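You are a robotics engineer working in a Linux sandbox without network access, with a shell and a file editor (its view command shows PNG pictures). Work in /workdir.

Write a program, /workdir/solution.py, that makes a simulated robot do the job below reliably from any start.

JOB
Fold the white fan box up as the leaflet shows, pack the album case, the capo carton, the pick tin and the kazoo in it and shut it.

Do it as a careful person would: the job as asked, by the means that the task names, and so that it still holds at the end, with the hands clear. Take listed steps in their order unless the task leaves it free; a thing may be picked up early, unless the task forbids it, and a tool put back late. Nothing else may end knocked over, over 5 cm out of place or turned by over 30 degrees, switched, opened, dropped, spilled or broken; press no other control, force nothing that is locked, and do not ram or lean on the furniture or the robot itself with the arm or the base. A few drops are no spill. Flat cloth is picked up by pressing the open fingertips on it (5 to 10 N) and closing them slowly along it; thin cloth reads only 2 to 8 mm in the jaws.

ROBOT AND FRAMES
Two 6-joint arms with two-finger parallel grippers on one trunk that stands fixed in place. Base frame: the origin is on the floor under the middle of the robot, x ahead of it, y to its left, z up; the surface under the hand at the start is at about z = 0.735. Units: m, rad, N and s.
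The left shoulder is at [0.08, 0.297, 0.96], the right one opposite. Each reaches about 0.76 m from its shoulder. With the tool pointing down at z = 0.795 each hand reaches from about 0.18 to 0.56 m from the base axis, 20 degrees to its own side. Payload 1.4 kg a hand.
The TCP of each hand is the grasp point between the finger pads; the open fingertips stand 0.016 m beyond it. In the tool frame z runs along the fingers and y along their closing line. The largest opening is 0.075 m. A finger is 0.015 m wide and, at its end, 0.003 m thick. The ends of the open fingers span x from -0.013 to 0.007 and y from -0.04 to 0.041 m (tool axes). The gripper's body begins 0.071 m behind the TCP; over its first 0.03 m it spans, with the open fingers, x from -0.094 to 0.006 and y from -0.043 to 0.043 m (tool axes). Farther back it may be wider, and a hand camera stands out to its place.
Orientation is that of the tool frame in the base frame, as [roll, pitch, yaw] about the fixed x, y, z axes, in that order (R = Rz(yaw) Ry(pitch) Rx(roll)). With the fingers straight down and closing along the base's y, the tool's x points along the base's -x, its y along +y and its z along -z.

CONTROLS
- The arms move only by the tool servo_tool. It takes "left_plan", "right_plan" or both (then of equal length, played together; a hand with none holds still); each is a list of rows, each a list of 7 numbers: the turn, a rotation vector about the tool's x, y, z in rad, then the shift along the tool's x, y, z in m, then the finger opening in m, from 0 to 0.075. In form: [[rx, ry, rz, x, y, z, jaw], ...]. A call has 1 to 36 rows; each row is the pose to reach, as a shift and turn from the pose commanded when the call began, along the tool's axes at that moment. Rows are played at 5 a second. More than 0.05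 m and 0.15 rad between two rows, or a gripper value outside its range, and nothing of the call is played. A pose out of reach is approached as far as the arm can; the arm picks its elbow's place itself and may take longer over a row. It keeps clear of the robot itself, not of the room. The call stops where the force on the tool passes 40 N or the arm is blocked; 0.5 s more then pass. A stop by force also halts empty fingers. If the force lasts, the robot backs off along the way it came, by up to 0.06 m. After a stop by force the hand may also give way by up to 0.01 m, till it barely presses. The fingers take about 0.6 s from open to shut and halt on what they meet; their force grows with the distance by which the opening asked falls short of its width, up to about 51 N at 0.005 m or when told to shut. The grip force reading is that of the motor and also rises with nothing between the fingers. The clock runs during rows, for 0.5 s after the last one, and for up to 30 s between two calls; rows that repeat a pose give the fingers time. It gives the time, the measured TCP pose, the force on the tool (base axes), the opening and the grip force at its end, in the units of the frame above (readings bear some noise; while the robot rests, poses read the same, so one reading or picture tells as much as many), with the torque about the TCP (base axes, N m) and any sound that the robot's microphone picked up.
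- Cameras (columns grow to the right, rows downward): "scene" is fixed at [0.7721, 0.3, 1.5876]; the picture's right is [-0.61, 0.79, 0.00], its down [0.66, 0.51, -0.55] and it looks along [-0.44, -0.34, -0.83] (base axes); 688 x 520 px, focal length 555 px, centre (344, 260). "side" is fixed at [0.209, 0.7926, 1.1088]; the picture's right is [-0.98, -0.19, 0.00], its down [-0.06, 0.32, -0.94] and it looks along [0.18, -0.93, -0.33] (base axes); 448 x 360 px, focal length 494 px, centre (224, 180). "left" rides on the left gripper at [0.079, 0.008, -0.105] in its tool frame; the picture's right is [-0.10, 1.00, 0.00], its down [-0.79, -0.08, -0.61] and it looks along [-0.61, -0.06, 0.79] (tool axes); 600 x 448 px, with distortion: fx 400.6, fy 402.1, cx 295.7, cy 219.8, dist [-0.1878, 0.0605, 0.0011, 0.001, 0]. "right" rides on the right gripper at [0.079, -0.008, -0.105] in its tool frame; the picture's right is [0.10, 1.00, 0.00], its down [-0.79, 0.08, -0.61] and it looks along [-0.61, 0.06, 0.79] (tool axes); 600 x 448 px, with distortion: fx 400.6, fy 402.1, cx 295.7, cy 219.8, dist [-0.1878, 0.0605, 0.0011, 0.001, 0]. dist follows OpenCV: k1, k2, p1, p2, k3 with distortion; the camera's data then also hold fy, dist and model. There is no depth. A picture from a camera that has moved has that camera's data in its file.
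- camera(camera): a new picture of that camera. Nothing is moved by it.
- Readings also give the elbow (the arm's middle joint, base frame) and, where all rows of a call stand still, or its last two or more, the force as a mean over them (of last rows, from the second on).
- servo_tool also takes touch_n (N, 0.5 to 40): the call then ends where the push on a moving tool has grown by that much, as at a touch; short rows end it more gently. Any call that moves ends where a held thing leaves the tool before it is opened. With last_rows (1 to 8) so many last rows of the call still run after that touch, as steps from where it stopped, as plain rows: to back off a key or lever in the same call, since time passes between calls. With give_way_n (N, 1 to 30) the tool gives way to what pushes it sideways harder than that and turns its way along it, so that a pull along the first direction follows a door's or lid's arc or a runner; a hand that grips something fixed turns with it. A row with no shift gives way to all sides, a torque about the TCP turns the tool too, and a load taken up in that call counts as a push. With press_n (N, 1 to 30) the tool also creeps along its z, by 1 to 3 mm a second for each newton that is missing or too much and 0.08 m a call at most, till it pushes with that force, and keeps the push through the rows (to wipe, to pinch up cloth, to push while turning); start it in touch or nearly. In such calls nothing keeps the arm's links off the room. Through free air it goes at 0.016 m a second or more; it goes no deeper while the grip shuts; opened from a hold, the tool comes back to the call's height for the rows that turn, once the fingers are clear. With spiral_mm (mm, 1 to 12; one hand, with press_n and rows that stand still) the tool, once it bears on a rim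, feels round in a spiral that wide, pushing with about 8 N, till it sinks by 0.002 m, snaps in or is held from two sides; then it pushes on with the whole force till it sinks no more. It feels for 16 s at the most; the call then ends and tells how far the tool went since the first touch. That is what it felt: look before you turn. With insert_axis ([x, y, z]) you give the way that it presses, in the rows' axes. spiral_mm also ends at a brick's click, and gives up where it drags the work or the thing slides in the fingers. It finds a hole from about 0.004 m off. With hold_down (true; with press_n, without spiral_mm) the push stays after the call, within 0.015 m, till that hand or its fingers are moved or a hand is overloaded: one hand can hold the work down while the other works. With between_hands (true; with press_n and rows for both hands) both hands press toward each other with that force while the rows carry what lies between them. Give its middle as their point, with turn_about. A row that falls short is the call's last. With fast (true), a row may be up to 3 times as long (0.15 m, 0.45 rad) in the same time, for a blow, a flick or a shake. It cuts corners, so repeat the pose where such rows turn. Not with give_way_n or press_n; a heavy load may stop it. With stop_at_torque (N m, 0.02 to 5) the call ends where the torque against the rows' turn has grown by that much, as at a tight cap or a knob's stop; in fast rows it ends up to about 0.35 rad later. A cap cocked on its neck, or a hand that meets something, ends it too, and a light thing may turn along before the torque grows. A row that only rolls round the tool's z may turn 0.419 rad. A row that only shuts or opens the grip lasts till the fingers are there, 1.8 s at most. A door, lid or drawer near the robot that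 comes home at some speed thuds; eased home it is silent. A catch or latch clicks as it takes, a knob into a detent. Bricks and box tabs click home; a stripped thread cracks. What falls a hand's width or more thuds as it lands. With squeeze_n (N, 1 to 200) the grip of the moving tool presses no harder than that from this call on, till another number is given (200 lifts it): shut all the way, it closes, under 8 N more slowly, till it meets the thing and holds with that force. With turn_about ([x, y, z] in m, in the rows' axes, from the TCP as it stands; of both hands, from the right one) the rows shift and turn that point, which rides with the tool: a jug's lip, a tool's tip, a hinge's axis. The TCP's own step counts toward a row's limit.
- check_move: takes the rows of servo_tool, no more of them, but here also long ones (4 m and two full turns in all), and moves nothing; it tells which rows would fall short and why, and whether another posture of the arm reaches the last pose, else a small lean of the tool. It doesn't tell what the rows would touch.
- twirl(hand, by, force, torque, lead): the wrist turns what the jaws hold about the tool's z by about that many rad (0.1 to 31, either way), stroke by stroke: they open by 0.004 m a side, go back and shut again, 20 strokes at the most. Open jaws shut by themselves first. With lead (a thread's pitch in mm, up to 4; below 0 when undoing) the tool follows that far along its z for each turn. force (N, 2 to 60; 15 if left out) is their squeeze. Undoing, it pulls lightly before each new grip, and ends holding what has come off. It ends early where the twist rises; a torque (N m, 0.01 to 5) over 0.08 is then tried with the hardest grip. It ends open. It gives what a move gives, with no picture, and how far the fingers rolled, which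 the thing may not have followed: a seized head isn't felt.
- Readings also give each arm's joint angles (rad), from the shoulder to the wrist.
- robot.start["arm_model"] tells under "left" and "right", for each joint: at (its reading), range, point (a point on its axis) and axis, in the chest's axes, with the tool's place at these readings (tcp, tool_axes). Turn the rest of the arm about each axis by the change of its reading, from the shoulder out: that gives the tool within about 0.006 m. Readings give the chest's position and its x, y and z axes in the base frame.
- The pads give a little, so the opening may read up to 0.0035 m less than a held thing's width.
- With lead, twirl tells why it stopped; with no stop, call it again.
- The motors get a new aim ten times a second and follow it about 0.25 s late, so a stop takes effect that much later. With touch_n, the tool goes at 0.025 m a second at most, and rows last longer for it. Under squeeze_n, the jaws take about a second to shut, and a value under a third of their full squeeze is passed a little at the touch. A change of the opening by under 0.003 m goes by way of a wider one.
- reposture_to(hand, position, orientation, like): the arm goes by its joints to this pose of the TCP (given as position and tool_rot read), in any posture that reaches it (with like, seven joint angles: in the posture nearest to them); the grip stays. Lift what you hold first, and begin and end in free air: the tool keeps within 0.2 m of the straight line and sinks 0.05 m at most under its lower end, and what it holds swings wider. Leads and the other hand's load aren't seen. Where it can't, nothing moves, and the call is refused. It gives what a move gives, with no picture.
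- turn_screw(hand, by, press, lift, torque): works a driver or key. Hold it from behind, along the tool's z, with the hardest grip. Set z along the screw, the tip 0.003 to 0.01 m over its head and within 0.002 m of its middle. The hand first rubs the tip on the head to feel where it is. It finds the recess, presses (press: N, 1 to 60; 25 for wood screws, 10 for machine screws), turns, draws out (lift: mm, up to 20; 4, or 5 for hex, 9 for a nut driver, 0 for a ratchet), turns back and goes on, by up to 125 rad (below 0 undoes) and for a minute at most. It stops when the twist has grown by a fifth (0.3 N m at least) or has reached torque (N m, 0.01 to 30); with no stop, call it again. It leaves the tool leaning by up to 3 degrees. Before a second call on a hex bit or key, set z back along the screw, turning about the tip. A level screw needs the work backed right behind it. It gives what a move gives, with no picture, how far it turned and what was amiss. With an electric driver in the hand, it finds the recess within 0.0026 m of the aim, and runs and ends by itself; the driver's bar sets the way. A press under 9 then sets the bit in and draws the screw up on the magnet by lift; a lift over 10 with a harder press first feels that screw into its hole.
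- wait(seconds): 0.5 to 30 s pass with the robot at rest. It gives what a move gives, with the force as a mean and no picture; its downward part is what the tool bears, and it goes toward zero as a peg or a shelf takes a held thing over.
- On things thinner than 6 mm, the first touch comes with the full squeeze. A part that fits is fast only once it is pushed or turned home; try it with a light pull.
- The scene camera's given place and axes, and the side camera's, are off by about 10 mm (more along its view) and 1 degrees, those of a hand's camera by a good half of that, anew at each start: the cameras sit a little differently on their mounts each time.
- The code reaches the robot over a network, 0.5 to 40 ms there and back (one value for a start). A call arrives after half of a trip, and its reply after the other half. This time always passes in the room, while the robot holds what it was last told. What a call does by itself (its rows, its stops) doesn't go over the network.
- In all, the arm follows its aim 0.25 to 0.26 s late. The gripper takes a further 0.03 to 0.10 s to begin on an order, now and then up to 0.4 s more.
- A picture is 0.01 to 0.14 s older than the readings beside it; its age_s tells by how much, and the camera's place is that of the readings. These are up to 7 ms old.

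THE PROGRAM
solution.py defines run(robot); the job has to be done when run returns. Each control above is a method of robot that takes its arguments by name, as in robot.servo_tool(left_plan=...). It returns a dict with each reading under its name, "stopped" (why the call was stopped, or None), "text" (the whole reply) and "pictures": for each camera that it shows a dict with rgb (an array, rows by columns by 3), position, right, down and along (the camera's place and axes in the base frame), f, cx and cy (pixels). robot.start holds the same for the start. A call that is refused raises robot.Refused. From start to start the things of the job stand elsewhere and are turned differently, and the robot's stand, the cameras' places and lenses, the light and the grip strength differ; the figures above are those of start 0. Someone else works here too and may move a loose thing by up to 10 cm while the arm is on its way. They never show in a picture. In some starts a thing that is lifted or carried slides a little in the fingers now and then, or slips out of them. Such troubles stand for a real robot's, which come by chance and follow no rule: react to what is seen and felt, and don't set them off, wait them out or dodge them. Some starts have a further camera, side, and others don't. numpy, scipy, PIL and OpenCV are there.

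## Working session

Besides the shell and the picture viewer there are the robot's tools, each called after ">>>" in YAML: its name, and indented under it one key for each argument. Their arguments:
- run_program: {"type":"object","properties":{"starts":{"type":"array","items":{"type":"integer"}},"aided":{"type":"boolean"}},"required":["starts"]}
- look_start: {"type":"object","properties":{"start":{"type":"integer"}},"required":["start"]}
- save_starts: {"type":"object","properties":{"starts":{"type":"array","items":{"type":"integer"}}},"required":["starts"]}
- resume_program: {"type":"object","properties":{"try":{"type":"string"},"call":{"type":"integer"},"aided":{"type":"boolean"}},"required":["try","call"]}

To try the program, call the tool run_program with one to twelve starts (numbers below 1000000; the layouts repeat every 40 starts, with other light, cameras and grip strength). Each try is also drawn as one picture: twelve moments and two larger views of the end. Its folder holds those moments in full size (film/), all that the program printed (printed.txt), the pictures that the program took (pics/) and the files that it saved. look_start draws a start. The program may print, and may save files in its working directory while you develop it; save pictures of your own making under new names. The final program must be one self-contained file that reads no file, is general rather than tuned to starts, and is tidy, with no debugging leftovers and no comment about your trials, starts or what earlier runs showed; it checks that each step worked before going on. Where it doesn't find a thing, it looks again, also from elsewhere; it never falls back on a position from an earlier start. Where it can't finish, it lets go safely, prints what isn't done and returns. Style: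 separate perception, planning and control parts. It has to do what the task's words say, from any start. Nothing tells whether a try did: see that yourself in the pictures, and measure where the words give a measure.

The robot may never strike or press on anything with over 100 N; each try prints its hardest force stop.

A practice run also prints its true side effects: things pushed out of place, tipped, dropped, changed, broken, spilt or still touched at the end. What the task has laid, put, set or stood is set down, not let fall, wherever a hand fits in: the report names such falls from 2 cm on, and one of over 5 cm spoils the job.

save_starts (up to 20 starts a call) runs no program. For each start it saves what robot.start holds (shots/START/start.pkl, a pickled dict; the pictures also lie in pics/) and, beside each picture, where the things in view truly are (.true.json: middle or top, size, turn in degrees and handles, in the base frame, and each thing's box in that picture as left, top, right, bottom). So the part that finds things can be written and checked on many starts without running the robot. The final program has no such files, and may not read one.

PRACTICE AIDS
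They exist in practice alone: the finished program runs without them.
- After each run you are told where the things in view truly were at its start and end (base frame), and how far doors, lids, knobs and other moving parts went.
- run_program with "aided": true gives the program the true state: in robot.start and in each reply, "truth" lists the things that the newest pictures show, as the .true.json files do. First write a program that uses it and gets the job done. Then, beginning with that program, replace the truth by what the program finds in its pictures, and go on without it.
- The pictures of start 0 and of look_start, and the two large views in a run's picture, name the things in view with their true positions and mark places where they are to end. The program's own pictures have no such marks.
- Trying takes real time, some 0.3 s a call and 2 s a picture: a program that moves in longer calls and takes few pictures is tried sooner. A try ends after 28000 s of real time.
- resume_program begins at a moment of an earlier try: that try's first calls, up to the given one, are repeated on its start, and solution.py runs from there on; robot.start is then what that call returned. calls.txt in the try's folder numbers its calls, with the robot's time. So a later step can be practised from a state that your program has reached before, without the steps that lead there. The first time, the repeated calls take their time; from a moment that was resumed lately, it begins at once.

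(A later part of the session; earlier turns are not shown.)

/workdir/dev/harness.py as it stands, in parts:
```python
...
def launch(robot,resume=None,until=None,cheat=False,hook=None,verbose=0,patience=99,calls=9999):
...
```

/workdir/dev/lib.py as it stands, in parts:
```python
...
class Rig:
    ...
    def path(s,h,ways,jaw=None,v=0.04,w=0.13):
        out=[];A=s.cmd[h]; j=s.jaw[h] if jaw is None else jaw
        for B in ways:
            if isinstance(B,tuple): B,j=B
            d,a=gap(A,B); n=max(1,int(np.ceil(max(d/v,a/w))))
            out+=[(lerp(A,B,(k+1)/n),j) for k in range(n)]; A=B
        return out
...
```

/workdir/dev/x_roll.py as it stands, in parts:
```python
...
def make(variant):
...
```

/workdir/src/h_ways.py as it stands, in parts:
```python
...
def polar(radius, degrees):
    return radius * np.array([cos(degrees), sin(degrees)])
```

```bash
cd /workdir; cat src/k_control.py src/l_worker.py src/h_ways.py
```

```text
from g_tracker import *
from h_ways import *
# ======================================================================================================================
# Control
# ======================================================================================================================

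ROWS_A_CALL = 36
FULL_SQUEEZE = 200
FREE_STEP, LOADED_STEP = 0.13, 0.06


class Interrupted(Exception):
    """A move ended before its last row."""


@dataclass
class Command:
    tool: np.ndarray
    jaw: float
    joint_step: float          # the most that a joint may turn in a row on the way there


@dataclass
class ArmState:
    command: np.ndarray        # the pose last sent to the arm
    joints: np.ndarray         # the readings that it is meant to give
    jaw: float
    heading: np.ndarray = field(default_factory=lambda: np.zeros(6))   # for each joint, the way it last went
    wrench: np.ndarray = field(default_factory=lambda: np.zeros(6))
    in_step: bool = True       # whether the command is known


class Rig:
    """Moves the soft arms to true poses: it allows for their errors, their friction and the loads that they bear."""

    def __init__(self, robot, tracker):
        self.robot, self.tracker = robot, tracker
        self.readings = robot.start
        self.heard = ""
        self.arms = {hand: self.resting(hand, in_step=False) for hand in HANDS}

    def resting(self, hand, in_step=True):
        tool = tool_reading(self.readings, hand)
        return ArmState(tool, joints_for(hand, tool), min(self.width(hand), WIDEST), in_step=in_step)

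    def width(self, hand):
        return 1000 * self.readings[hand + "_width"]

    def grip_force(self, hand):
        return self.readings[hand + "_grip_force"]

    def aimed(self, hand):
        return true_posture(self.tracker.belief, hand, self.arms[hand].joints)

    def measured(self, hand):
        """The true pose of the tool, by the readings and the load."""
        posture = true_posture(self.tracker.belief, hand, joints_for(hand, tool_reading(self.readings, hand)))
        return Posture(hand, posture.joints - JOINT_FLEX * posture.torques(self.arms[hand].wrench)).tool

    def check_arrival(self, hand):
        """Makes sure that a hand in free air stands where it was sent."""
        distance, angle = separation(tool_reading(self.readings, hand), self.arms[hand].command)
        if distance > 22 or angle > 5:
            self.arms[hand] = self.resting(hand, in_step=False)
            raise Interrupted(f"the {hand} hand is off its way")

    def view(self, camera):
        return View(camera, self.robot.camera(camera=camera)["pictures"][camera], self.readings)

    def take(self, reply):
        self.readings = reply
        self.heard += "".join(line for line in reply["text"].splitlines() if "heard" in line)

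    def wait(self, seconds):
        self.take(self.robot.wait(seconds=seconds))

    def reposture(self, hand, tool):
        """Goes by the joints to a pose of the readings. This unloads the arm and makes its command known."""
        self.take(self.robot.reposture_to(hand=hand, position=(tool[:3, 3] / 1000).tolist(),
                                          orientation=Rotation.from_matrix(tool[:3, :3]).as_euler("xyz").tolist()))
        self.arms[hand] = ArmState(tool, joints_for(hand, tool), self.arms[hand].jaw)

    def commands(self, hand, frame, ways):
        """The command for each row of a path in a frame."""
        if not self.arms[hand].in_step:
            self.reposture(hand, tool_reading(self.readings, hand))
        arm, back = self.arms[hand], inverse(frame)
        rows = path_rows(ways, back @ self.aimed(hand).tool, turned_wrench(back, arm.wrench), arm.jaw)
        commands = []
        for tool, wrench, jaw in rows:
            posture = Posture(hand, joints_for(hand, frame @ tool))
            joints = readings_for(self.tracker.belief, posture)
            arm.heading = np.clip(arm.heading + (joints - arm.joints) / np.radians(0.15), -1, 1)
            arm.joints, arm.wrench, arm.jaw = joints, turned_wrench(frame, wrench), jaw
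            lead = posture.friction_band() * arm.heading + posture.torques(arm.wrench) * JOINT_GIVE
            commands.append(Command(Posture(hand, joints + lead).tool, jaw, LOADED_STEP if length(wrench[:3]) > 7 else FREE_STEP))
        return commands

    def rows_through(self, goals):
        """Rows, each with a command for each hand, that go through the goals in steps that the arms can follow."""
        last, rows = {hand: self.arms[hand].command for hand in goals[0]}, []
        for goal in goals:
            count = 1
            for hand, command in goal.items():
                distance, angle = separation(last[hand], command.tool)
                turned = np.abs(joints_for(hand, command.tool) - joints_for(hand, last[hand])) * [1, 1, 1, 0.7, 0.7, 0.5]
                count = max(count, int(np.ceil(max(distance / 48, angle / 8.3, turned.max() / command.joint_step))))
            rows += [{hand: replace(command, tool=between(last[hand], command.tool, share)) for hand, command in goal.items()}
                     for share in np.arange(1, count + 1) / count]
            last = {hand: command.tool for hand, command in goal.items()}
        return rows

    def move(self, paths, frame=np.eye(4), squeeze=None, holding=False):
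        """Plays paths, given by hand in a frame, together. Unless holding, it goes on where card leaves the fingers."""
        commands = {hand: self.commands(hand, frame, ways) for hand, ways in paths.items()}
        rows = self.rows_through([{hand: steps[min(number, len(steps) - 1)] for hand, steps in commands.items()}
                                  for number in range(max(map(len, commands.values())))])
        while rows:
            stopped = self.play(rows[:ROWS_A_CALL], squeeze)
            if "out of reach" in self.readings["text"]:
                self.arms.update({hand: self.resting(hand, in_step=False) for hand in (HANDS if stopped else paths)})
                raise Interrupted("a pose was out of reach")
            if not stopped:
                rows = rows[ROWS_A_CALL:]
            elif "left the tool" in stopped and not holding:
                rows = self.taken_up_again(rows, stopped)
            else:
                self.arms = {hand: self.resting(hand) for hand in HANDS}
                raise Interrupted(stopped)

    def taken_up_again(self, rows, stopped):
        """The rows that a stop has left, for both hands, as it has unloaded both."""
        number = re.search(r"row (\d+)", stopped)
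        still = {hand: Command(arm.command, arm.jaw, LOADED_STEP) for hand, arm in self.arms.items()}
        for hand, arm in self.arms.items():
            arm.command = tool_reading(self.readings, hand)
        first = min(int(number.group(1)) if number else ROWS_A_CALL, len(rows)) - 1
        return self.rows_through([{**still, **row} for row in rows[first:]])

    def play(self, rows, squeeze):
        """Sends rows to the robot, and tells why it stopped, if it did."""
        options = {} if squeeze is None else {"squeeze_n": squeeze}
        for hand in rows[0]:
            steps = [(inverse(self.arms[hand].command) @ row[hand].tool, row[hand].jaw) for row in rows]
            options[hand + "_plan"] = [[*rotation_vector(step[:3, :3]).tolist(), *(step[:3, 3] / 1000).tolist(),
                                        float(np.clip(jaw, 0, WIDEST)) / 1000] for step, jaw in steps]
            self.arms[hand].command = rows[-1][hand].tool
        self.take(self.robot.servo_tool(**options))
        return self.readings["stopped"]
from j_planner import *
from k_control import *
# ======================================================================================================================
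# Skills: looking, getting into position and moving the box
# ======================================================================================================================

# Yaw, leans along u and v, the v looked at and the height of the views that tell how each arm truly stands.
SURVEY = {"right": ((0, 0, 0, 0, 170), (55, 0, 0, 40, 120), (90, 20, 0, -40, 100), (-50, 0, 0, -220, 130), (15, 10, 25, 0, 110)),
          "left": ((-45, 0, 0, 110, 170), (-95, 0, -10, 60, 130), (-10, 10, -30, 90, 100))}
WHOLE_TABLE = (np.array([420.0, -170.0, 0.0]), (250, 290, 80))
NEARBY = (130, 130, 32)


class Worker:
    """Joins perception, planning and control."""

    def __init__(self, robot):
        self.tracker = Tracker()
        self.rig = Rig(robot, self.tracker)
        self.planner = Planner(self.tracker)
        self.fixed_cameras = [camera for camera in ("scene", "side") if camera in robot.start["pictures"]]
        self.doubts = ()      # other states of the folds that the last move may have left
        self.looked = set()   # cameras that have looked since the last move
        self.busy = ()        # the parts that the hands are playing
        self.failed = []      # parts that didn't do what they should

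    def do(self, *paths, squeeze=None):
        """Plays pairs of a part and its ways, in the box frame, together."""
        self.looked = set()
        self.rig.move({part.hand: ways for part, ways in paths}, self.tracker.box, squeeze)

    def foresee(self, folds, *doubts, shift=4.0):
        """Tells the tracker what the coming move should do to the folds, and what it may do instead."""
        self.tracker.unsettle(shift, shift / 3)
        self.tracker.expect(folds)
        self.doubts = doubts

    def await_grip(self, part, force):
        """Gives slow jaws time to come up to a force, and tells whether they did."""
        for _ in range(3):
            if self.rig.grip_force(part.hand) < force:
                self.do((part, [Way(rows=3)]))
        return self.rig.grip_force(part.hand) >= force

    # ---- Travel

    def routes(self, goals, order):
        """The least gap and the paths when the hands go to their goals one after the other."""
        postures, gaps, paths = {hand: self.rig.aimed(hand) for hand in HANDS}, [0.0], []
        for hand in order:
            goal = goals[hand]
            arrived = Posture(hand, joints_for(hand, goal.tool))
            distance, angle = separation(postures[hand].tool, goal.tool)
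            if distance > 12 or angle > 4 or abs(goal.jaw - self.rig.arms[hand].jaw) > 1:
                opening = max(goal.jaw, self.rig.arms[hand].jaw)
                gap, tools = self.planner.route(postures[hand], goal.tool, postures[OTHER[hand]], opening)
                paths.append({hand: [Way(tool, [], goal.jaw, rows=1) for tool in tools] + [Way(rows=1)]})
                gaps += [gap, arm_distance(arrived, postures[OTHER[hand]]) - 15]
                postures[hand] = arrived
        return min(gaps), paths

    def go_to(self, hovers):
        """Brings hands to ways given in the base frame, and parks the others."""
        parked = {hand: Way(PARKED[hand], jaw=self.rig.arms[hand].jaw) for hand in HANDS}
        orders = (HANDS, HANDS[::-1]) if "left" not in hovers else (HANDS[::-1], HANDS)
        gap, paths = max((self.routes({**parked, **hovers}, order) for order in orders), key=lambda route: route[0])
        if gap < -10 and hovers:
            self.go_to({})
            gap, paths = max((self.routes({**parked, **hovers}, order) for order in orders), key=lambda route: route[0])
        for path in paths:
            self.looked = set()
            self.rig.move(path, squeeze=FULL_SQUEEZE)
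            self.rig.check_arrival(*path)

    def hover(self, parts):
        self.busy = parts
        self.go_to({part.hand: replace(part.hover(), tool=self.tracker.box @ part.hover().tool) for part in parts})

    def extra_cost(self, part):
        """Prefers parts that haven't failed and that begin near where the hand is."""
        joints = joints_for(part.hand, self.tracker.box @ part.hover().tool)
        return 10 * self.failed.count(part) + 1.5 * np.abs(joints - self.rig.aimed(part.hand).joints).max()

    def choose(self, task):
        return self.planner.choose(task, self.tracker.box[None], self.extra_cost)

    def get_ready(self, task):
        """Brings the best parts for a task over the box, and looks from there."""
        for _ in range(3):
            planned = self.tracker.box
            worth, parts = self.choose(task)
            if worth < 0:
                break
            self.hover(parts)
            if self.look(*(part.hand for part in parts)):
                distance, angle = separation(planned, self.tracker.box)
                if distance < 15 and angle < 5:
                    return parts
        raise Interrupted("the box doesn't lie where the hands can work on it")

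    def back_off(self):
        """Unloads the hands, lets go of what they pinch and lifts them off the box."""
        for hand in HANDS:
            tool, width = self.rig.measured(hand), self.rig.width(hand)
            if tool[2, 3] < TABLE_Z + 190:
                opening = min(WIDEST, width + 25)
                lifted = shifted(tool, 40 * Z - 40 * tool[:3, 2])
                try:
                    self.rig.move({hand: [Way(tool, [], rows=5), Way(jaw=opening, rows=4), Way(lifted, stride=15)]},
                                  squeeze=FULL_SQUEEZE)
                except Interrupted:
                    continue
        self.looked = set()
        self.tracker.unsettle(8, 3, 4)

    # ---- Looking

    def sees_box(self, *cameras):
        found = self.tracker.correct([self.rig.view(camera) for camera in cameras], self.doubts)
        if found:
            self.doubts = ()
            self.looked |= set(cameras)
        return found

    def look(self, *cameras):
        """Looks at the box. Tells whether it was in sight, so that the hands didn't have to leave and search."""
        cameras = [camera for camera in cameras if camera not in self.looked]
        if not cameras or self.sees_box(*cameras):
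            return True
        self.tracker.unsettle(8, 3, 3)
        if self.sees_box("scene", *(camera for camera in cameras if camera != "scene")):
            return True
        self.back_off()
        self.find_box((self.tracker.belief["box"].copy(), NEARBY), WHOLE_TABLE)
        return False

    def search_views(self):
        """Pictures of the table from one place after another."""
        if self.planner.room:
            self.go_to({})
        yield from (self.rig.view(camera) for camera in self.fixed_cameras)
        for hand, y in (("right", -180), ("left", 100), ("right", -360)):
            self.rig.reposture(hand, pose(DOWN, (290, y, 1020)))
            view = self.rig.view(hand)
            self.rig.reposture(hand, PARKED[hand])
            yield view

    def find_box(self, *areas):
        for view in self.search_views():
            self.tracker.note_posture(view)
            if any(self.tracker.search(view, *area, self.doubts) for area in areas):
                self.doubts = ()
                return view
        raise Unfinished("the box can't be found")

    def map_room(self, views):
        board, _ = max((search_board(self.tracker.belief, view) for view in views), key=lambda found: found[1])
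        self.planner.room = Room(self.tracker.belief, views, board)

    def survey(self):
        """Finds the flat blank, uses it as a gauge for the arms and cameras, and maps the table."""
        for hand in HANDS:
            self.rig.reposture(hand, PARKED[hand])
        for _ in range(3):
            self.tracker.belief = first_belief()
            self.map_room([self.find_box(WHOLE_TABLE)])
            seen = {hand: sum(self.survey_view(hand, style) for style in styles) for hand, styles in SURVEY.items()}
            self.go_to({"left": Way(pose(DOWN, (300, 190, 1000)), jaw=WIDEST)})
            overview = self.rig.view("left")
            self.go_to({})
            views = [self.rig.view(camera) for camera in self.fixed_cameras]
            if min(seen.values()) >= 2 and self.tracker.correct(views[:1]):
                self.tracker.correct(views[1:] + [overview])
                self.map_room([views[0], overview])
                return
        raise Unfinished("the blank can't be measured")

    def survey_view(self, hand, style):
        worth, parts = self.choose(looking_task(hand, *style, {}))
        if worth < 0:
            return False
        self.hover(parts)
        view = self.rig.view(hand)
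        self.tracker.fit_fingers(view)
        return self.tracker.correct([view])

    # ---- Sliding the box

    def pinch(self, pincher):
        """Takes a standing panel between the fingers."""
        self.do((pincher, pincher.take()), squeeze=FULL_SQUEEZE)
        self.tracker.unsettle(3, 1)
        self.tracker.belief.loosen(pincher.name, 3)
        if not self.await_grip(pincher, 15) or not 0.8 < self.rig.width(pincher.hand) < 5:
            raise Interrupted(f"the {pincher.name} isn't between the fingers")

    def grip_on_box(self, part):
        return inverse(self.rig.measured(part.hand)) @ self.tracker.box

    def follow(self, part, grip):
        """Moves the believed box along with the hand that holds it."""
        self.tracker.belief["box"][:] = place_of(self.rig.measured(part.hand) @ grip)

    def carry(self, goal):
        """Slides the box toward a place."""
        part, places = self.planner.plan_carry(goal, self.tracker.folds, self.extra_cost)
        if part is None:
            raise Unfinished("no hand can slide the box")
        self.hover([part])
        if not self.look(part.hand) or length(self.tracker.belief["box"] - places[0]) > 15:
            return
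        if isinstance(part, Pincher):
            self.pinch(part)
        else:
            self.do((part, part.press()))
        grip, start = self.grip_on_box(part), self.tracker.belief["box"].copy()
        places[:, 2] += start[2] - places[0, 2]
        tool = inverse(self.tracker.box) @ self.rig.aimed(part.hand).tool
        pushes = None if isinstance(part, Pincher) else [(part.force * (0.45 * unit((goal - start) * [1, 1, 0]) - Z), TIP_Z * Z)]
        slide = [Way(on_table(place) @ tool, pushes, stride=18) for place in np.linspace(start, places[-1], 5)[1:]]
        try:
            self.rig.move({part.hand: slide + [Way(rows=2)]}, holding=pushes is None)
        finally:
            self.follow(part, grip)
            slip = 3 if isinstance(part, Pincher) else 5 + 0.15 * length(places[-1] - start)
            self.tracker.unsettle(slip, slip / 2.5)
        self.do((part, part.let_go()))
        self.look(part.hand)

    def make_room(self, stage, tasks):
        """Slides the box until the hands can do the tasks that are left of a stage."""
        names = list(self.planner.stages)
        later = [self.planner.stages[name] for name in names[names.index(stage) + 1:][:5]]
        for attempt in range(5):
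            worth = self.planner.rate(tasks, self.tracker.belief["box"])
            if worth > 9 - 2 * attempt:
                return
            best, goal = self.planner.best_place(tasks, later, self.tracker.folds)
            if worth > max(best - 3, 1):
                return
            self.carry(goal)
from c_box import *
from b_arm import *
# ======================================================================================================================
# Planning: paths of a hand
# ======================================================================================================================

DOWN = np.diag([-1.0, 1.0, -1.0])
SHUT = 2.0


@dataclass
class Way:
    """A point of a hand's path. What is left out stays as it was at the point before."""
    tool: np.ndarray = None
    pushes: list = None       # pairs of a force and the point of the tool that exerts it
    jaw: float = None
    rows: int = 0             # 0: as many as the stride needs
    stride: float = 30.0
    gliding: bool = False     # the opening changes row by row, not at once

    def wrench(self, tool):
        """Force and moment about the TCP."""
        return sum((np.r_[force, cross(tool[:3, :3] @ point, force)] for force, point in self.pushes), np.zeros(6))


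def turned_wrench(frames, wrenches):
    axes = np.swapaxes(frames[..., :3, :3], -1, -2)
    return np.concatenate([wrenches[..., :3] @ axes, wrenches[..., 3:] @ axes], -1)


def path_rows(ways, tool, wrench, jaw):
    """The pose, wrench and opening of each row of a path that begins in the given state."""
    rows = []
    for way in ways:
        next_tool = tool if way.tool is None else way.tool
        next_wrench = wrench if way.pushes is None else way.wrench(next_tool)
        next_jaw = jaw if way.jaw is None else way.jaw
        distance, angle = separation(tool, next_tool)
        count = way.rows or int(np.ceil(max(distance / way.stride, angle / 6, length((next_wrench - wrench)[:3]) / 4, 1)))
        for share in np.arange(1, count + 1) / count:
            rows.append((between(tool, next_tool, share), wrench + share * (next_wrench - wrench),
                         jaw + share * (next_jaw - jaw) if way.gliding else next_jaw))
        tool, wrench, jaw = next_tool, next_wrench, next_jaw
    return rows


def path_points(ways):
    """The poses, wrenches and openings at the points of a path, as arrays."""
    rows = path_rows([replace(way, rows=1) for way in ways], ways[0].tool, np.zeros(6), SHUT)
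    return [np.array(values) for values in zip(*rows)]


def pointing(yaw=0.0, lean_x=0.0, lean_y=0.0):
    """Tool axes with the fingers down but leaning toward x and y. At yaw 0 the camera is on the side of -x."""
    return rotation(np.radians([lean_y, -lean_x, 0])) @ turn(Z, yaw) @ DOWN


def placed(axes, contact, point):
    """The tool pose with these axes whose contact point lies at the point."""
    return pose(axes, np.asarray(point, float) - axes @ contact)


def raised(way, height, **options):
    return Way(shifted(way.tool, height * Z), **options)


@dataclass
class Stance:
    """A hand that works in the upright x-z plane of a frame, with its closing line in that plane.

    facing is the side, along the frame's y, to which the fingers widen; the camera is on the other one.
    lean points the fingers toward that side, out of the plane; a tilt points them toward x, within it.
    """
    hand: str
    frame: np.ndarray
    facing: int
    lean: float = 0.0

    def tip(self, offset=0.0):
        """The point of the fingertips that comes down first, this far from their middle toward x."""
        return np.array([np.interp(self.lean, [-3, 3], [-8, 6]), -self.facing * offset, TIP_Z])

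    def way(self, x, z, tilt, contact, force=None, **options):
        axes = turn(Y, -tilt) @ turn(Z, 90 * self.facing) @ DOWN @ turn(Y, -self.lean)
        if force is not None:
            options["pushes"] = [self.push(*force, contact)]
        return Way(self.frame @ placed(axes, contact, (x, 0, z)), **options)

    def push(self, x, z, contact):
        return self.frame[:3, :3] @ [x, 0, z], contact

    def locate(self, tool, contact):
        """x and z of a point of the tool."""
        return apply(inverse(self.frame) @ tool, contact)[::2]


def crease_frame(name, along, folds):
    """The frame on a panel's crease, with x into the unfolded panel, in the box frame. along is its u or v."""
    panel = PANELS[name]
    origin = np.where(np.equal(panel.outward, 0), along, panel.crease)
    parent = panel_frames(np.eye(4), folds).get(panel.parent, np.eye(4))
    return parent @ pose(turn(Z, angle_of(*panel.outward)), (*origin, 0))


def lengthwise(hand, u, lean):
    """A stance whose x is the box's v, with the camera toward the near side."""
    return Stance(hand, pose(turn(Z, 90), (u, 0, 0)), -1, lean)


def polar(radius, degrees):
    return radius * np.array([cos(degrees), sin(degrees)])
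```

```bash
cd /workdir; cat runs/073_start0/trace.txt; cat runs/073_start0/solution.py 2>/dev/null; ls runs/073_start0; cat src/c_box.py
```

```text
inner wall @152 t422
 [155] l+r box [ 417 -142    5] e[-2.3  3.1  0.9] FW=46/45 FS=69/69 ffe=78/78 fbe=83/84 NS=75/77 nfe=84/81 nbe=82/83
   Roller-l(f-1 l18) WallHolder-r(f-1 l33)
 [158] l box [ 419 -141    5] e[-2.3  2.6  1.1] NS=90/92 nfe=84/88
up A [13. 79. 83.] w55.6 g0 F [-1.  3. -0.] FW=87.8 WT=8.0 IW=3.7 FS=68.6 ffe=88.7 NS=92.0 nfe=89.5
r60 A [11. 49. 67.] w55.6 g0 F [-0.  5.  5.] FW=90.4 WT=53.3 IW=12.3 FS=73.2 ffe=110.2 NS=92.0 nfe=89.9
h A [13. 50. 67.] w55.9 g1 F [-0. -1.  6.] FW=90.4 WT=53.9 IW=12.3 FS=73.4 ffe=110.5 NS=92.0 nfe=89.9
pull A [14. 64. 69.] w60.2 g1 F [ 1. -2.  5.] FW=79.1 WT=59.4 IW=12.1 FS=73.6 ffe=93.8 NS=92.0 nfe=89.9
pull A [14. 79. 65.] w60.2 g1 F [ 3. -2.  5.] FW=62.1 WT=74.2 IW=11.9 FS=75.4 ffe=80.5 NS=92.0 nfe=89.9
pull A [13. 99. 52.] w59.9 g0 F [ 2. -0.  4.] FW=33.8 WT=96.3 IW=10.6 FS=76.6 ffe=77.8 NS=92.0 nfe=89.9
pull A [ 12. 112.  43.] w59.9 g0 F [1. 2. 4.] FW=18.3 WT=99.7 IW=8.9 FS=76.6 ffe=77.8 NS=92.0 nfe=89.9
hold A [ 12. 112.  42.] w59.9 g0 F [2. 1. 4.] FW=17.8 WT=99.7 IW=8.9 FS=76.6 ffe=77.8 NS=92.0 nfe=89.9
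rel A [ 7. 93. 72.] w65.9 g0 F [ 1.  0. -1.] FW=55.4 WT=66.5 IW=2.5 FS=76.2 ffe=78.3 NS=92.0 nfe=89.9
raise A [ 5. 52. 66.] w65.9 g0 F [-1.  3.  2.] FW=84.7 WT=71.0 IW=2.6 FS=76.1 ffe=106.6 NS=92.0 nfe=89.9
B A [ 4. 38. 65.] w47.8 g0 F [-2.  4.  1.] FW=89.5 WT=71.3 IW=3.7 FS=80.1 ffe=111.8 NS=92.0 nfe=89.9
p A [ 4. 34. 54.] w45.9 g3 F [-1.  4. 10.] FW=89.3 WT=74.2 IW=17.5 FS=86.3 ffe=114.2 NS=92.0 nfe=89.9
p A [ 5. 33. 29.] w44.8 g2 F [1. 2. 5.] FW=89.3 WT=74.5 IW=50.5 FS=87.5 ffe=92.2 NS=91.7 nfe=89.6
d A [ 4. 34.  7.] w44.3 g3 F [0. 2. 4.] FW=89.1 WT=74.7 IW=61.5 FS=87.7 ffe=91.4 NS=91.6 nfe=89.6
  [174] ['lock_front:149'] stopped in row 11 (left hand): the held thing left the tool; the commanded pose is now the measured one
c16 A [ 6. 69.  1.] w15.7 g1 F [ 2. -4. -0.] FW=89.8 WT=69.6 IW=108.2 FS=88.3 ffe=89.6 NS=91.7 nfe=89.6
c12 A [ 7. 70.  8.] w11.6 g0 F [ 1. -2. -1.] FW=89.8 WT=69.7 IW=108.1 FS=88.3 ffe=89.6 NS=91.7 nfe=89.6
  [177] ['lock_front:149'] stopped in row 7 (left hand): the held thing left the tool; the commanded pose is now the measured one
  [178] ['lock_front:149'] stopped in row 2 (left hand): the held thing left the tool; the commanded pose is now the measured one
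c8 A [ 3. 72. 14.] w8.9 g22 F [ 1. -1. -2.] FW=90.0 WT=69.7 IW=110.4 FS=88.3 ffe=89.8 NS=91.6 nfe=89.6
open A [ 4. 61. 15.] w30.0 g1 F [ 0. -2. -1.] FW=88.8 WT=70.7 IW=93.7 FS=87.9 ffe=89.5 NS=91.6 nfe=89.6
end @ 180
import sys; sys.path.insert(0,'/workdir/dev')
import harness,x_roll,numpy as np
def variant(go,r,Way,polar,job):
    roll=r.roll(); go('r60',roll[:4]+[Way(rows=2)])
    f=r.inner_finger; m=lambda z,F,t=0,**k: r.way(77.5,z,t,r.tip(),(0,-F),**k)
    B=lambda z,t,w,F,**k: r.way(84,z,t,r.tip(w/2),F,jaw=w,gliding=True,**k)
    def P(a,b,c,rad): return np.array([81.5+3,1.5])+polar(53,a)+polar(7,a+b)+polar(rad,a+b+c)+polar(1.5,a+b+c-90)
    go('h',[f(*P(88,62,12,28),-22,56,(0,-8),4),Way(rows=2)])
    for a,b in((75,72),(62,82),(50,92),(40,102)):
        go('pull',[f(*P(a,b,10,28),-22,60,(0,-7.5),4),Way(rows=1)])
    go('hold',[Way(rows=12)])
    go('rel',[f(*P(48,80,8,30),-25,66,(-2,-4),4),f(*P(58,62,8,32),-28,66,(-2.5,-2),4),Way(rows=1)])
    go('raise',[f(*P(a,58,8,34),-30,66,polar(3.2,a+66+90),3) for a in(70,80,90)]+[Way(rows=1)])
    go('B',[B(44,-30,48,(-4,-3),rows=5),Way(rows=2)])
    go('p',[B(42,-15,45,(-4,-9),rows=4),Way(rows=1)])
    go('p',[B(38,0,44,(-4,-10),rows=4),Way(rows=1)])
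    go('d',[B(14,0,44,(-3,-7),rows=6),Way(rows=1)])
    go('c16',[m(14,4,jaw=16,rows=10,gliding=True),Way(rows=1)])
    go('c12',[Way(pushes=[],jaw=12,rows=3),Way(rows=1)])
    go('c8',[Way(jaw=8.5,rows=5,gliding=True),Way(rows=3)])
    go('open',[Way(jaw=30,rows=4)])
def run(robot): harness.launch(robot,resume='/workdir/runs/063_start0/inner_wall.pkl',hook=x_roll.make(variant))
calls.txt
film
film.png
inner_wall.pkl
log.pkl
pics
printed.txt
solution.py
src
trace.txt
from a_geometry import *
# ======================================================================================================================
# Model of the box
# ======================================================================================================================

CARD = 2.6
SIDE_CREASE, END_CREASE, EAR_CREASE = 91.5, 81.5, 78.2
LID_CREASE, WING_CREASE, FLAP_CREASE = -135.2, 86.8, -287.8
WALL_HEIGHT = 53.4


@dataclass
class Panel:
    """One stiff part of the blank. Its outline is given as the blank lies flat."""
    name: str
    parent: str
    crease: tuple          # a point on the crease
    outward: tuple         # from the crease into the panel
    outline: list          # counter-clockwise
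    creases: tuple = ()    # for each side of the outline that is a crease: its number and the panel that turns on it
    holes: list = field(default_factory=list)

    def __post_init__(self):
        self.outline = np.array(self.outline, float)
        self.pivot = np.array([*self.crease, CARD / 2])
        self.axis = cross(np.array([*self.outward, 0.0]), Z)
        hull = cv2.convexHull(self.outline.astype(np.float32))[:, 0].astype(float)
        sides = np.roll(hull, -1, 0) - hull
        self.normals = np.column_stack([sides[:, 1], -sides[:, 0]]) / np.linalg.norm(sides, axis=1)[:, None]
        self.limits = (self.normals * hull).sum(1)

    def covers(self, points, margin=0.0):
        return (points[..., :2] @ self.normals.T < self.limits + margin).all(-1)

    def mirrored(self, across_u, names):
        """The panel's twin on the other side of the v axis or of the u axis."""
        flip = np.array([-1, 1] if across_u else [1, -1])
        count = len(self.outline)
        return Panel(self.name.replace(*names), self.parent.replace(*names), self.crease * flip, self.outward * flip,
                     (self.outline * flip)[::-1],
                     tuple(((count - 2 - k) % count, name.replace(*names)) for k, name in self.creases))


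def symmetric(half):
    """An outline from its half at u > 0."""
    return half + [(-u, v) for u, v in reversed(half)]


def make_panels():
    """The panels, each after the one it hangs on. The base and the back wall both turn on the back crease."""
    slots = [[(a, 72.1), (a, 76.5), (b, 76.5), (b, 72.1)] for a, b in ((32.1, 68.9), (-68.9, -32.1))]
    side = Panel("far wall", "base", (SIDE_CREASE, 0), (1, 0),
                 [(SIDE_CREASE, -78), (144.7, -78), (144.7, 78), (SIDE_CREASE, 78)],
                 ((0, "far back ear"), (2, "far front ear"), (3, "far wall")))
    front_ear = Panel("far front ear", "far wall", (0, EAR_CREASE), (0, 1),
                      [(94.9, EAR_CREASE), (143, EAR_CREASE), (142.4, 118.7), (132.9, 137.6), (94.9, 137.9)],
                      ((0, "far front ear"),))
    wing = Panel("far wing", "lid", (WING_CREASE, 0), (1, 0),
                 [(WING_CREASE, -280), (131.7, -263), (131.7, -190), (129.2, -184), (122.6, -171.5), (113, -157),
                  (104.7, -148.3), (94, -141.6), (WING_CREASE, -140.8)], ((8, "far wing"),))
    far_half = [side, front_ear, front_ear.mirrored(False, ("front", "back")), wing]
    middle = [
        Panel("base", "", (0, -END_CREASE), (0, 1), symmetric([(SIDE_CREASE, -END_CREASE), (SIDE_CREASE, END_CREASE)]),
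              ((0, "far wall"), (1, "front wall"), (2, "near wall"), (3, "back wall")), slots),
        Panel("front wall", "base", (0, END_CREASE), (0, 1), symmetric([(93, END_CREASE), (93, 134.5)]),
              ((1, "wall top"), (3, "front wall"))),
        Panel("wall top", "front wall", (0, 134.5), (0, 1), symmetric([(89, 134.5), (89, 141.5)]),
              ((1, "inner wall"), (3, "wall top"))),
        Panel("inner wall", "wall top", (0, 141.5), (0, 1),
              symmetric([(89, 141.5), (86, 192), (67, 192), (65, 195), (36, 195), (34, 192)]), ((11, "inner wall"),)),
        Panel("back wall", "", (0, -END_CREASE), (0, -1), symmetric([(91.5, LID_CREASE), (91.5, -END_CREASE)]),
              ((1, "back wall"), (3, "lid"))),
        Panel("lid", "back wall", (0, LID_CREASE), (0, -1), symmetric([(87.5, FLAP_CREASE), (87.5, LID_CREASE)]),
              ((0, "far wing"), (1, "lid"), (2, "near wing"), (3, "flap"))),
        Panel("flap", "lid", (0, FLAP_CREASE), (0, -1), symmetric([(71, -332), (82, FLAP_CREASE)]), ((1, "flap"),))]
    return {panel.name: panel for panel in middle + far_half + [p.mirrored(True, ("far", "near")) for p in far_half]}


PANELS = make_panels()


def panel_frames(box, folds):
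    """Where each panel is, for the box frame and the fold angles by name."""
    frames = {"": box}
    for name, panel in PANELS.items():
        frames[name] = frames[panel.parent] @ hinged(panel.pivot, panel.axis, folds.get(name, 0.0))
    del frames[""]
    return frames


def lineage(name):
    """The panels whose folding moves this one."""
    return [name] + lineage(PANELS[name].parent) if name else []


def outline_samples(outline, spacing):
    """Points along a closed outline, their outward normals and the number of the side of each."""
    points, normals, sides = [], [], []
    for number, (start, end) in enumerate(zip(outline, np.roll(outline, -1, 0))):
        count = int(length(end - start) / spacing)
        direction = unit(end - start)
        for share in (np.arange(count) + 0.5) / max(count, 1):
            points.append([*(start + share * (end - start)), 0])
            normals.append([direction[1], -direction[0], 0])
            sides.append(number)
    return np.array(points), np.array(normals), np.array(sides)


def card_points(folds, left_out=()):
    """Points on the edges of the panels, in the box frame, but for those that turn with the ones left out."""
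    return np.vstack([apply(frame, RIMS[name]) for name, frame in panel_frames(np.eye(4), folds).items()
                      if not set(left_out) & set(lineage(name))])


RIMS = {name: np.vstack([outline_samples(panel.outline, 20)[0], np.pad(panel.outline, ((0, 0), (0, 1)))])
        for name, panel in PANELS.items()}
```

```bash
cd /workdir; cat > solution.py <<'EOF'
import sys; sys.path.insert(0,'/workdir/dev')
import harness,x_roll,numpy as np
def variant(go,r,Way,polar,job):
    roll=r.roll(); go('r60',roll[:4]+[Way(rows=2)])
    f=r.inner_finger; m=lambda z,F,t=0,**k: r.way(77.5,z,t,r.tip(),(0,-F),**k)
    B=lambda z,t,w,F,**k: r.way(84,z,t,r.tip(w/2),F,jaw=w,gliding=True,**k)
    def P(a,b,c,rad): return np.array([81.5+3,1.5])+polar(53,a)+polar(7,a+b)+polar(rad,a+b+c)+polar(1.5,a+b+c-90)
    go('h',[f(*P(88,62,12,28),-22,56,(0,-8),4),Way(rows=1)]+[f(*P(a,b,10,28),-22,60,(0,-7.5),5) for a,b in((75,72),(62,82),(50,92))]+[Way(rows=12)])
    go('rel',[f(*P(48,80,8,30),-25,66,(-2,-4),4),f(*P(58,62,8,32),-28,66,(-2.5,-2),4),Way(rows=1)])
    go('raise',[f(*P(a,58,8,34),-30,66,polar(3.2,a+66+90),3) for a in(70,80,90)]+[Way(rows=1)])
    go('B',[B(44,-30,48,(-4,-3),rows=5),Way(rows=2)])
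    go('p',[B(42,-15,45,(-4,-9),rows=4),Way(rows=1),B(38,0,44,(-4,-10),rows=4),Way(rows=1)])
    go('d',[B(16,0,44,(-3,-7),rows=6),Way(rows=1)])
    go('c26',[B(16,0,26,(-2,-2),rows=5),Way(rows=1)])
    job.do((job.holder,[Way(pushes=[],rows=2),Way(jaw=14,rows=3)])); go('free',[Way(rows=1)])
    go('c16',[B(16,0,16,(-1,-2),rows=5),Way(rows=1)])
    go('c12',[B(16,0,12,(-1,-2),rows=4),Way(rows=1)])
    go('c8',[Way(jaw=8.5,rows=5,gliding=True),Way(rows=3)])
    go('open',[Way(jaw=30,pushes=[],rows=4)])
def run(robot): harness.launch(robot,resume='/workdir/runs/063_start0/inner_wall.pkl',hook=x_roll.make(variant))
EOF
```

```text
(no output)
```

>>> resume_program:
  try: "063_start0"
  call: 152
  aided: true

```text
start 0: the program ran to its end; ended at 470 s after 24 calls; force stops 0; side effects: none; picture: runs/075_start0/film.png
truly, at the start (base frame, m): white fan box middle [0.335, -0.064, 0.736], turned -172.0 degrees; album case middle [0.357, 0.255, 0.754], turned -84.0 degrees; white fan box inside top [0.335, -0.066, 0.738], turned -172.0 degrees; capo carton middle [0.432, 0.265, 0.755], turned -81.0 degrees; pick tin middle [0.279, 0.245, 0.753], turned -87.0 degrees; kazoo middle [0.501, 0.274, 0.756], turned -86.0 degrees; white fan box right side middle [0.218, -0.081, 0.736], turned to 0.0 degrees (shut 90.0, open 0.0); white fan box front wall middle [0.32, 0.043, 0.736], turned to -0.0 degrees (shut 90.0, open 0.0); white fan box right front ear middle [0.203, 0.026, 0.736], turned to -0.0 degrees (shut 90.0, open 0.0); white fan box wall top middle [0.316, 0.073, 0.736], turned to -0.0 degrees (shut 90.0, open 0.0); white fan box inner wall middle [0.312, 0.102, 0.736], turned to 0.0 degrees (shut 90.0, open 0.0); white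 fan box right back ear middle [0.233, -0.187, 0.736], turned to 0.0 degrees (shut 90.0, open 0.0); white fan box back wall middle [0.35, -0.171, 0.736], turned to -0.0 degrees (shut 90.0, open 0.0); white fan box left side middle [0.452, -0.048, 0.736], turned to 0.0 degrees (shut 90.0, open 0.0); white fan box left front ear middle [0.437, 0.059, 0.736], turned to -0.0 degrees (shut 90.0, open 0.0); goods board middle [0.39, 0.259, 0.739], turned -82.0 degrees
truly, at the end (base frame, m): white fan box middle [0.423, -0.145, 0.737], turned -176.0 degrees; album case middle [0.357, 0.255, 0.754], turned -84.0 degrees; capo carton middle [0.432, 0.265, 0.755], turned -81.0 degrees; pick tin middle [0.279, 0.245, 0.753], turned -87.0 degrees; kazoo middle [0.501, 0.274, 0.756], turned -86.0 degrees; white fan box inner wall middle [0.418, -0.07, 0.766], turned to 108.8 degrees (shut 90.0, open 0.0); white fan box front wall middle [0.417, -0.063, 0.763], turned to 89.8 degrees (shut 90.0, open 0.0); white fan box wall top middle [0.417, -0.067, 0.791], turned to 69.7 degrees (shut 90.0, open 0.0); white fan box right side middle [0.331, -0.151, 0.763], turned to 88.3 degrees (shut 90.0, open 0.0); white fan box right back ear middle [0.365, -0.231, 0.764], turned to 82.5 degrees (shut 90.0, open 0.0); white fan box left front ear middle [0.48, -0.062, 0.764], turned to 89.6 degrees (shut 90.0, open 0.0); white fan box right front ear middle [0.355, -0.071, 0.764], turned to 89.6 degrees (shut 90.0, open 0.0); white fan box back wall middle [0.43, -0.253, 0.737], turned to -0.1 degrees (shut 90.0, open 0.0); white fan box left side middle [0.515, -0.139, 0.763], turned to 88.3 degrees (shut 90.0, open 0.0); white fan box left back ear middle [0.491, -0.222, 0.764], turned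 to 83.6 degrees (shut 90.0, open 0.0); white fan box right lid wing middle [0.33, -0.366, 0.737], turned to 0.1 degrees (shut 90.0, open 0.0)
truly, parts that move: white fan box right side turns from 90 (shut) to 0 (open) degrees: 0 at the start, 0 to 92 on the way, 88.3 at the end; white fan box front wall turns from 90 (shut) to 0 (open) degrees: -0 at the start, -0 to 90.5 on the way, 89.8 at the end; white fan box right front ear turns from 90 (shut) to 0 (open) degrees: -0 at the start, -0 to 90 on the way, 89.6 at the end; white fan box wall top turns from 90 (shut) to 0 (open) degrees: -0 at the start, -0 to 95.7 on the way, 69.7 at the end; white fan box inner wall turns from 90 (shut) to 0 (open) degrees: 0 at the start, 0 to 109.1 on the way, 108.8 at the end; white fan box right back ear turns from 90 (shut) to 0 (open) degrees: 0 at the start, 0 to 82.9 on the way, 82.5 at the end; white fan box back wall turns from 90 (shut) to 0 (open) degrees: -0 at the start, -0.6 to 0.1 on the way, -0.1 at the end; white fan box left side turns from 90 (shut) to 0 (open) degrees: 0 at the start, 0 to 88.4 on the way, 88.3 at the end
```

```bash
cd /workdir; cat $(ls -d runs/* | tail -1)/trace.txt
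```

```text
inner wall @152 t422
 [155] l+r box [ 417 -142    5] e[-2.3  3.1  0.9] FW=46/45 FS=69/69 ffe=78/78 fbe=83/84 NS=75/77 nfe=84/81 nbe=82/83
   Roller-l(f-1 l18) WallHolder-r(f-1 l33)
 [158] l box [ 420 -141    5] e[-2.1  2.3  1.3] NS=90/92 nfe=84/88
up A [12. 79. 83.] w55.6 g0 F [-1.  3.  2.] FW=87.9 WT=7.9 IW=3.6 FS=68.5 ffe=88.7 NS=92.0 nfe=89.5
r60 A [10. 50. 67.] w55.6 g0 F [1. 5. 5.] FW=90.5 WT=52.9 IW=12.3 FS=73.0 ffe=110.1 NS=92.0 nfe=89.9
h A [ 12. 102.  51.] w59.9 g0 F [1. 1. 4.] FW=33.7 WT=95.7 IW=9.6 FS=76.2 ffe=77.9 NS=92.0 nfe=90.0
rel A [ 8. 91. 73.] w65.9 g0 F [ 1. -1. -0.] FW=59.7 WT=60.9 IW=2.4 FS=75.3 ffe=79.5 NS=92.0 nfe=89.9
raise A [ 5. 51. 67.] w65.9 g0 F [-1.  2.  2.] FW=87.5 WT=66.0 IW=2.6 FS=76.0 ffe=107.1 NS=92.0 nfe=89.9
B A [ 4. 38. 67.] w47.8 g0 F [-1.  3.  1.] FW=90.2 WT=67.2 IW=4.3 FS=79.8 ffe=109.2 NS=92.0 nfe=89.9
p A [ 4. 34. 28.] w44.0 g1 F [-1.  5.  6.] FW=89.6 WT=72.6 IW=53.5 FS=87.3 ffe=92.7 NS=91.7 nfe=89.6
d A [ 5. 35. 10.] w44.3 g3 F [1. 2. 5.] FW=89.4 WT=73.3 IW=63.0 FS=87.6 ffe=91.8 NS=91.7 nfe=89.6
c26 A [ 8. 53.  7.] w29.2 g1 F [-1.  0.  1.] FW=88.7 WT=74.9 IW=84.1 FS=88.1 ffe=89.5 NS=91.6 nfe=89.6
free A [ 8. 54.  9.] w26.5 g2 F [ 1. -1.  0.] FW=88.5 WT=76.2 IW=83.5 FS=88.1 ffe=89.5 NS=88.1 nfe=89.5
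  [171] ['lock_front:149'] stopped in row 6 (left hand): the held thing left the tool; the commanded pose is now the measured one
c16 A [10. 65. 10.] w16.2 g0 F [ 3. -3. -2.] FW=89.7 WT=69.9 IW=107.5 FS=88.2 ffe=89.8 NS=88.2 nfe=89.8
c12 A [ 8. 68. 13.] w11.9 g0 F [ 2. -2. -1.] FW=89.7 WT=69.9 IW=107.4 FS=88.2 ffe=89.8 NS=88.2 nfe=89.8
  [174] ['lock_front:149'] stopped in row 8 (left hand): the held thing left the tool; the commanded pose is now the measured one
c8 A [ 5. 70. 13.] w8.9 g25 F [ 2. -3.  0.] FW=89.9 WT=71.3 IW=108.8 FS=88.4 ffe=89.6 NS=88.4 nfe=89.6
open A [ 7. 64. 14.] w29.7 g0 F [-0.  1. -1.] FW=89.8 WT=69.7 IW=108.8 FS=88.3 ffe=89.6 NS=88.3 nfe=89.6
end @ 176
```

```bash
cd /workdir; grep -l "click" runs/*/printed.txt runs/*/calls.txt 2>/dev/null | head; ls dev
```

```text
runs/047_start0/printed.txt
__pycache__
coll.py
dry.py
dry2.py
dry_all.txt
ed.py
fit0.pkl
fit0.py
fit1.py
harness.py
kin.py
layouts.py
lc.py
lib.py
model.py
mont.py
over.py
plot.py
prim.py
probe.py
rl.py
rooms.pkl
t_arm.py
t_cal.py
t_fing.py
t_fing2.py
t_geo.py
t_plan.py
t_probe.py
t_room.py
t_track.py
topv.py
v
vis.py
x_roll.py
```

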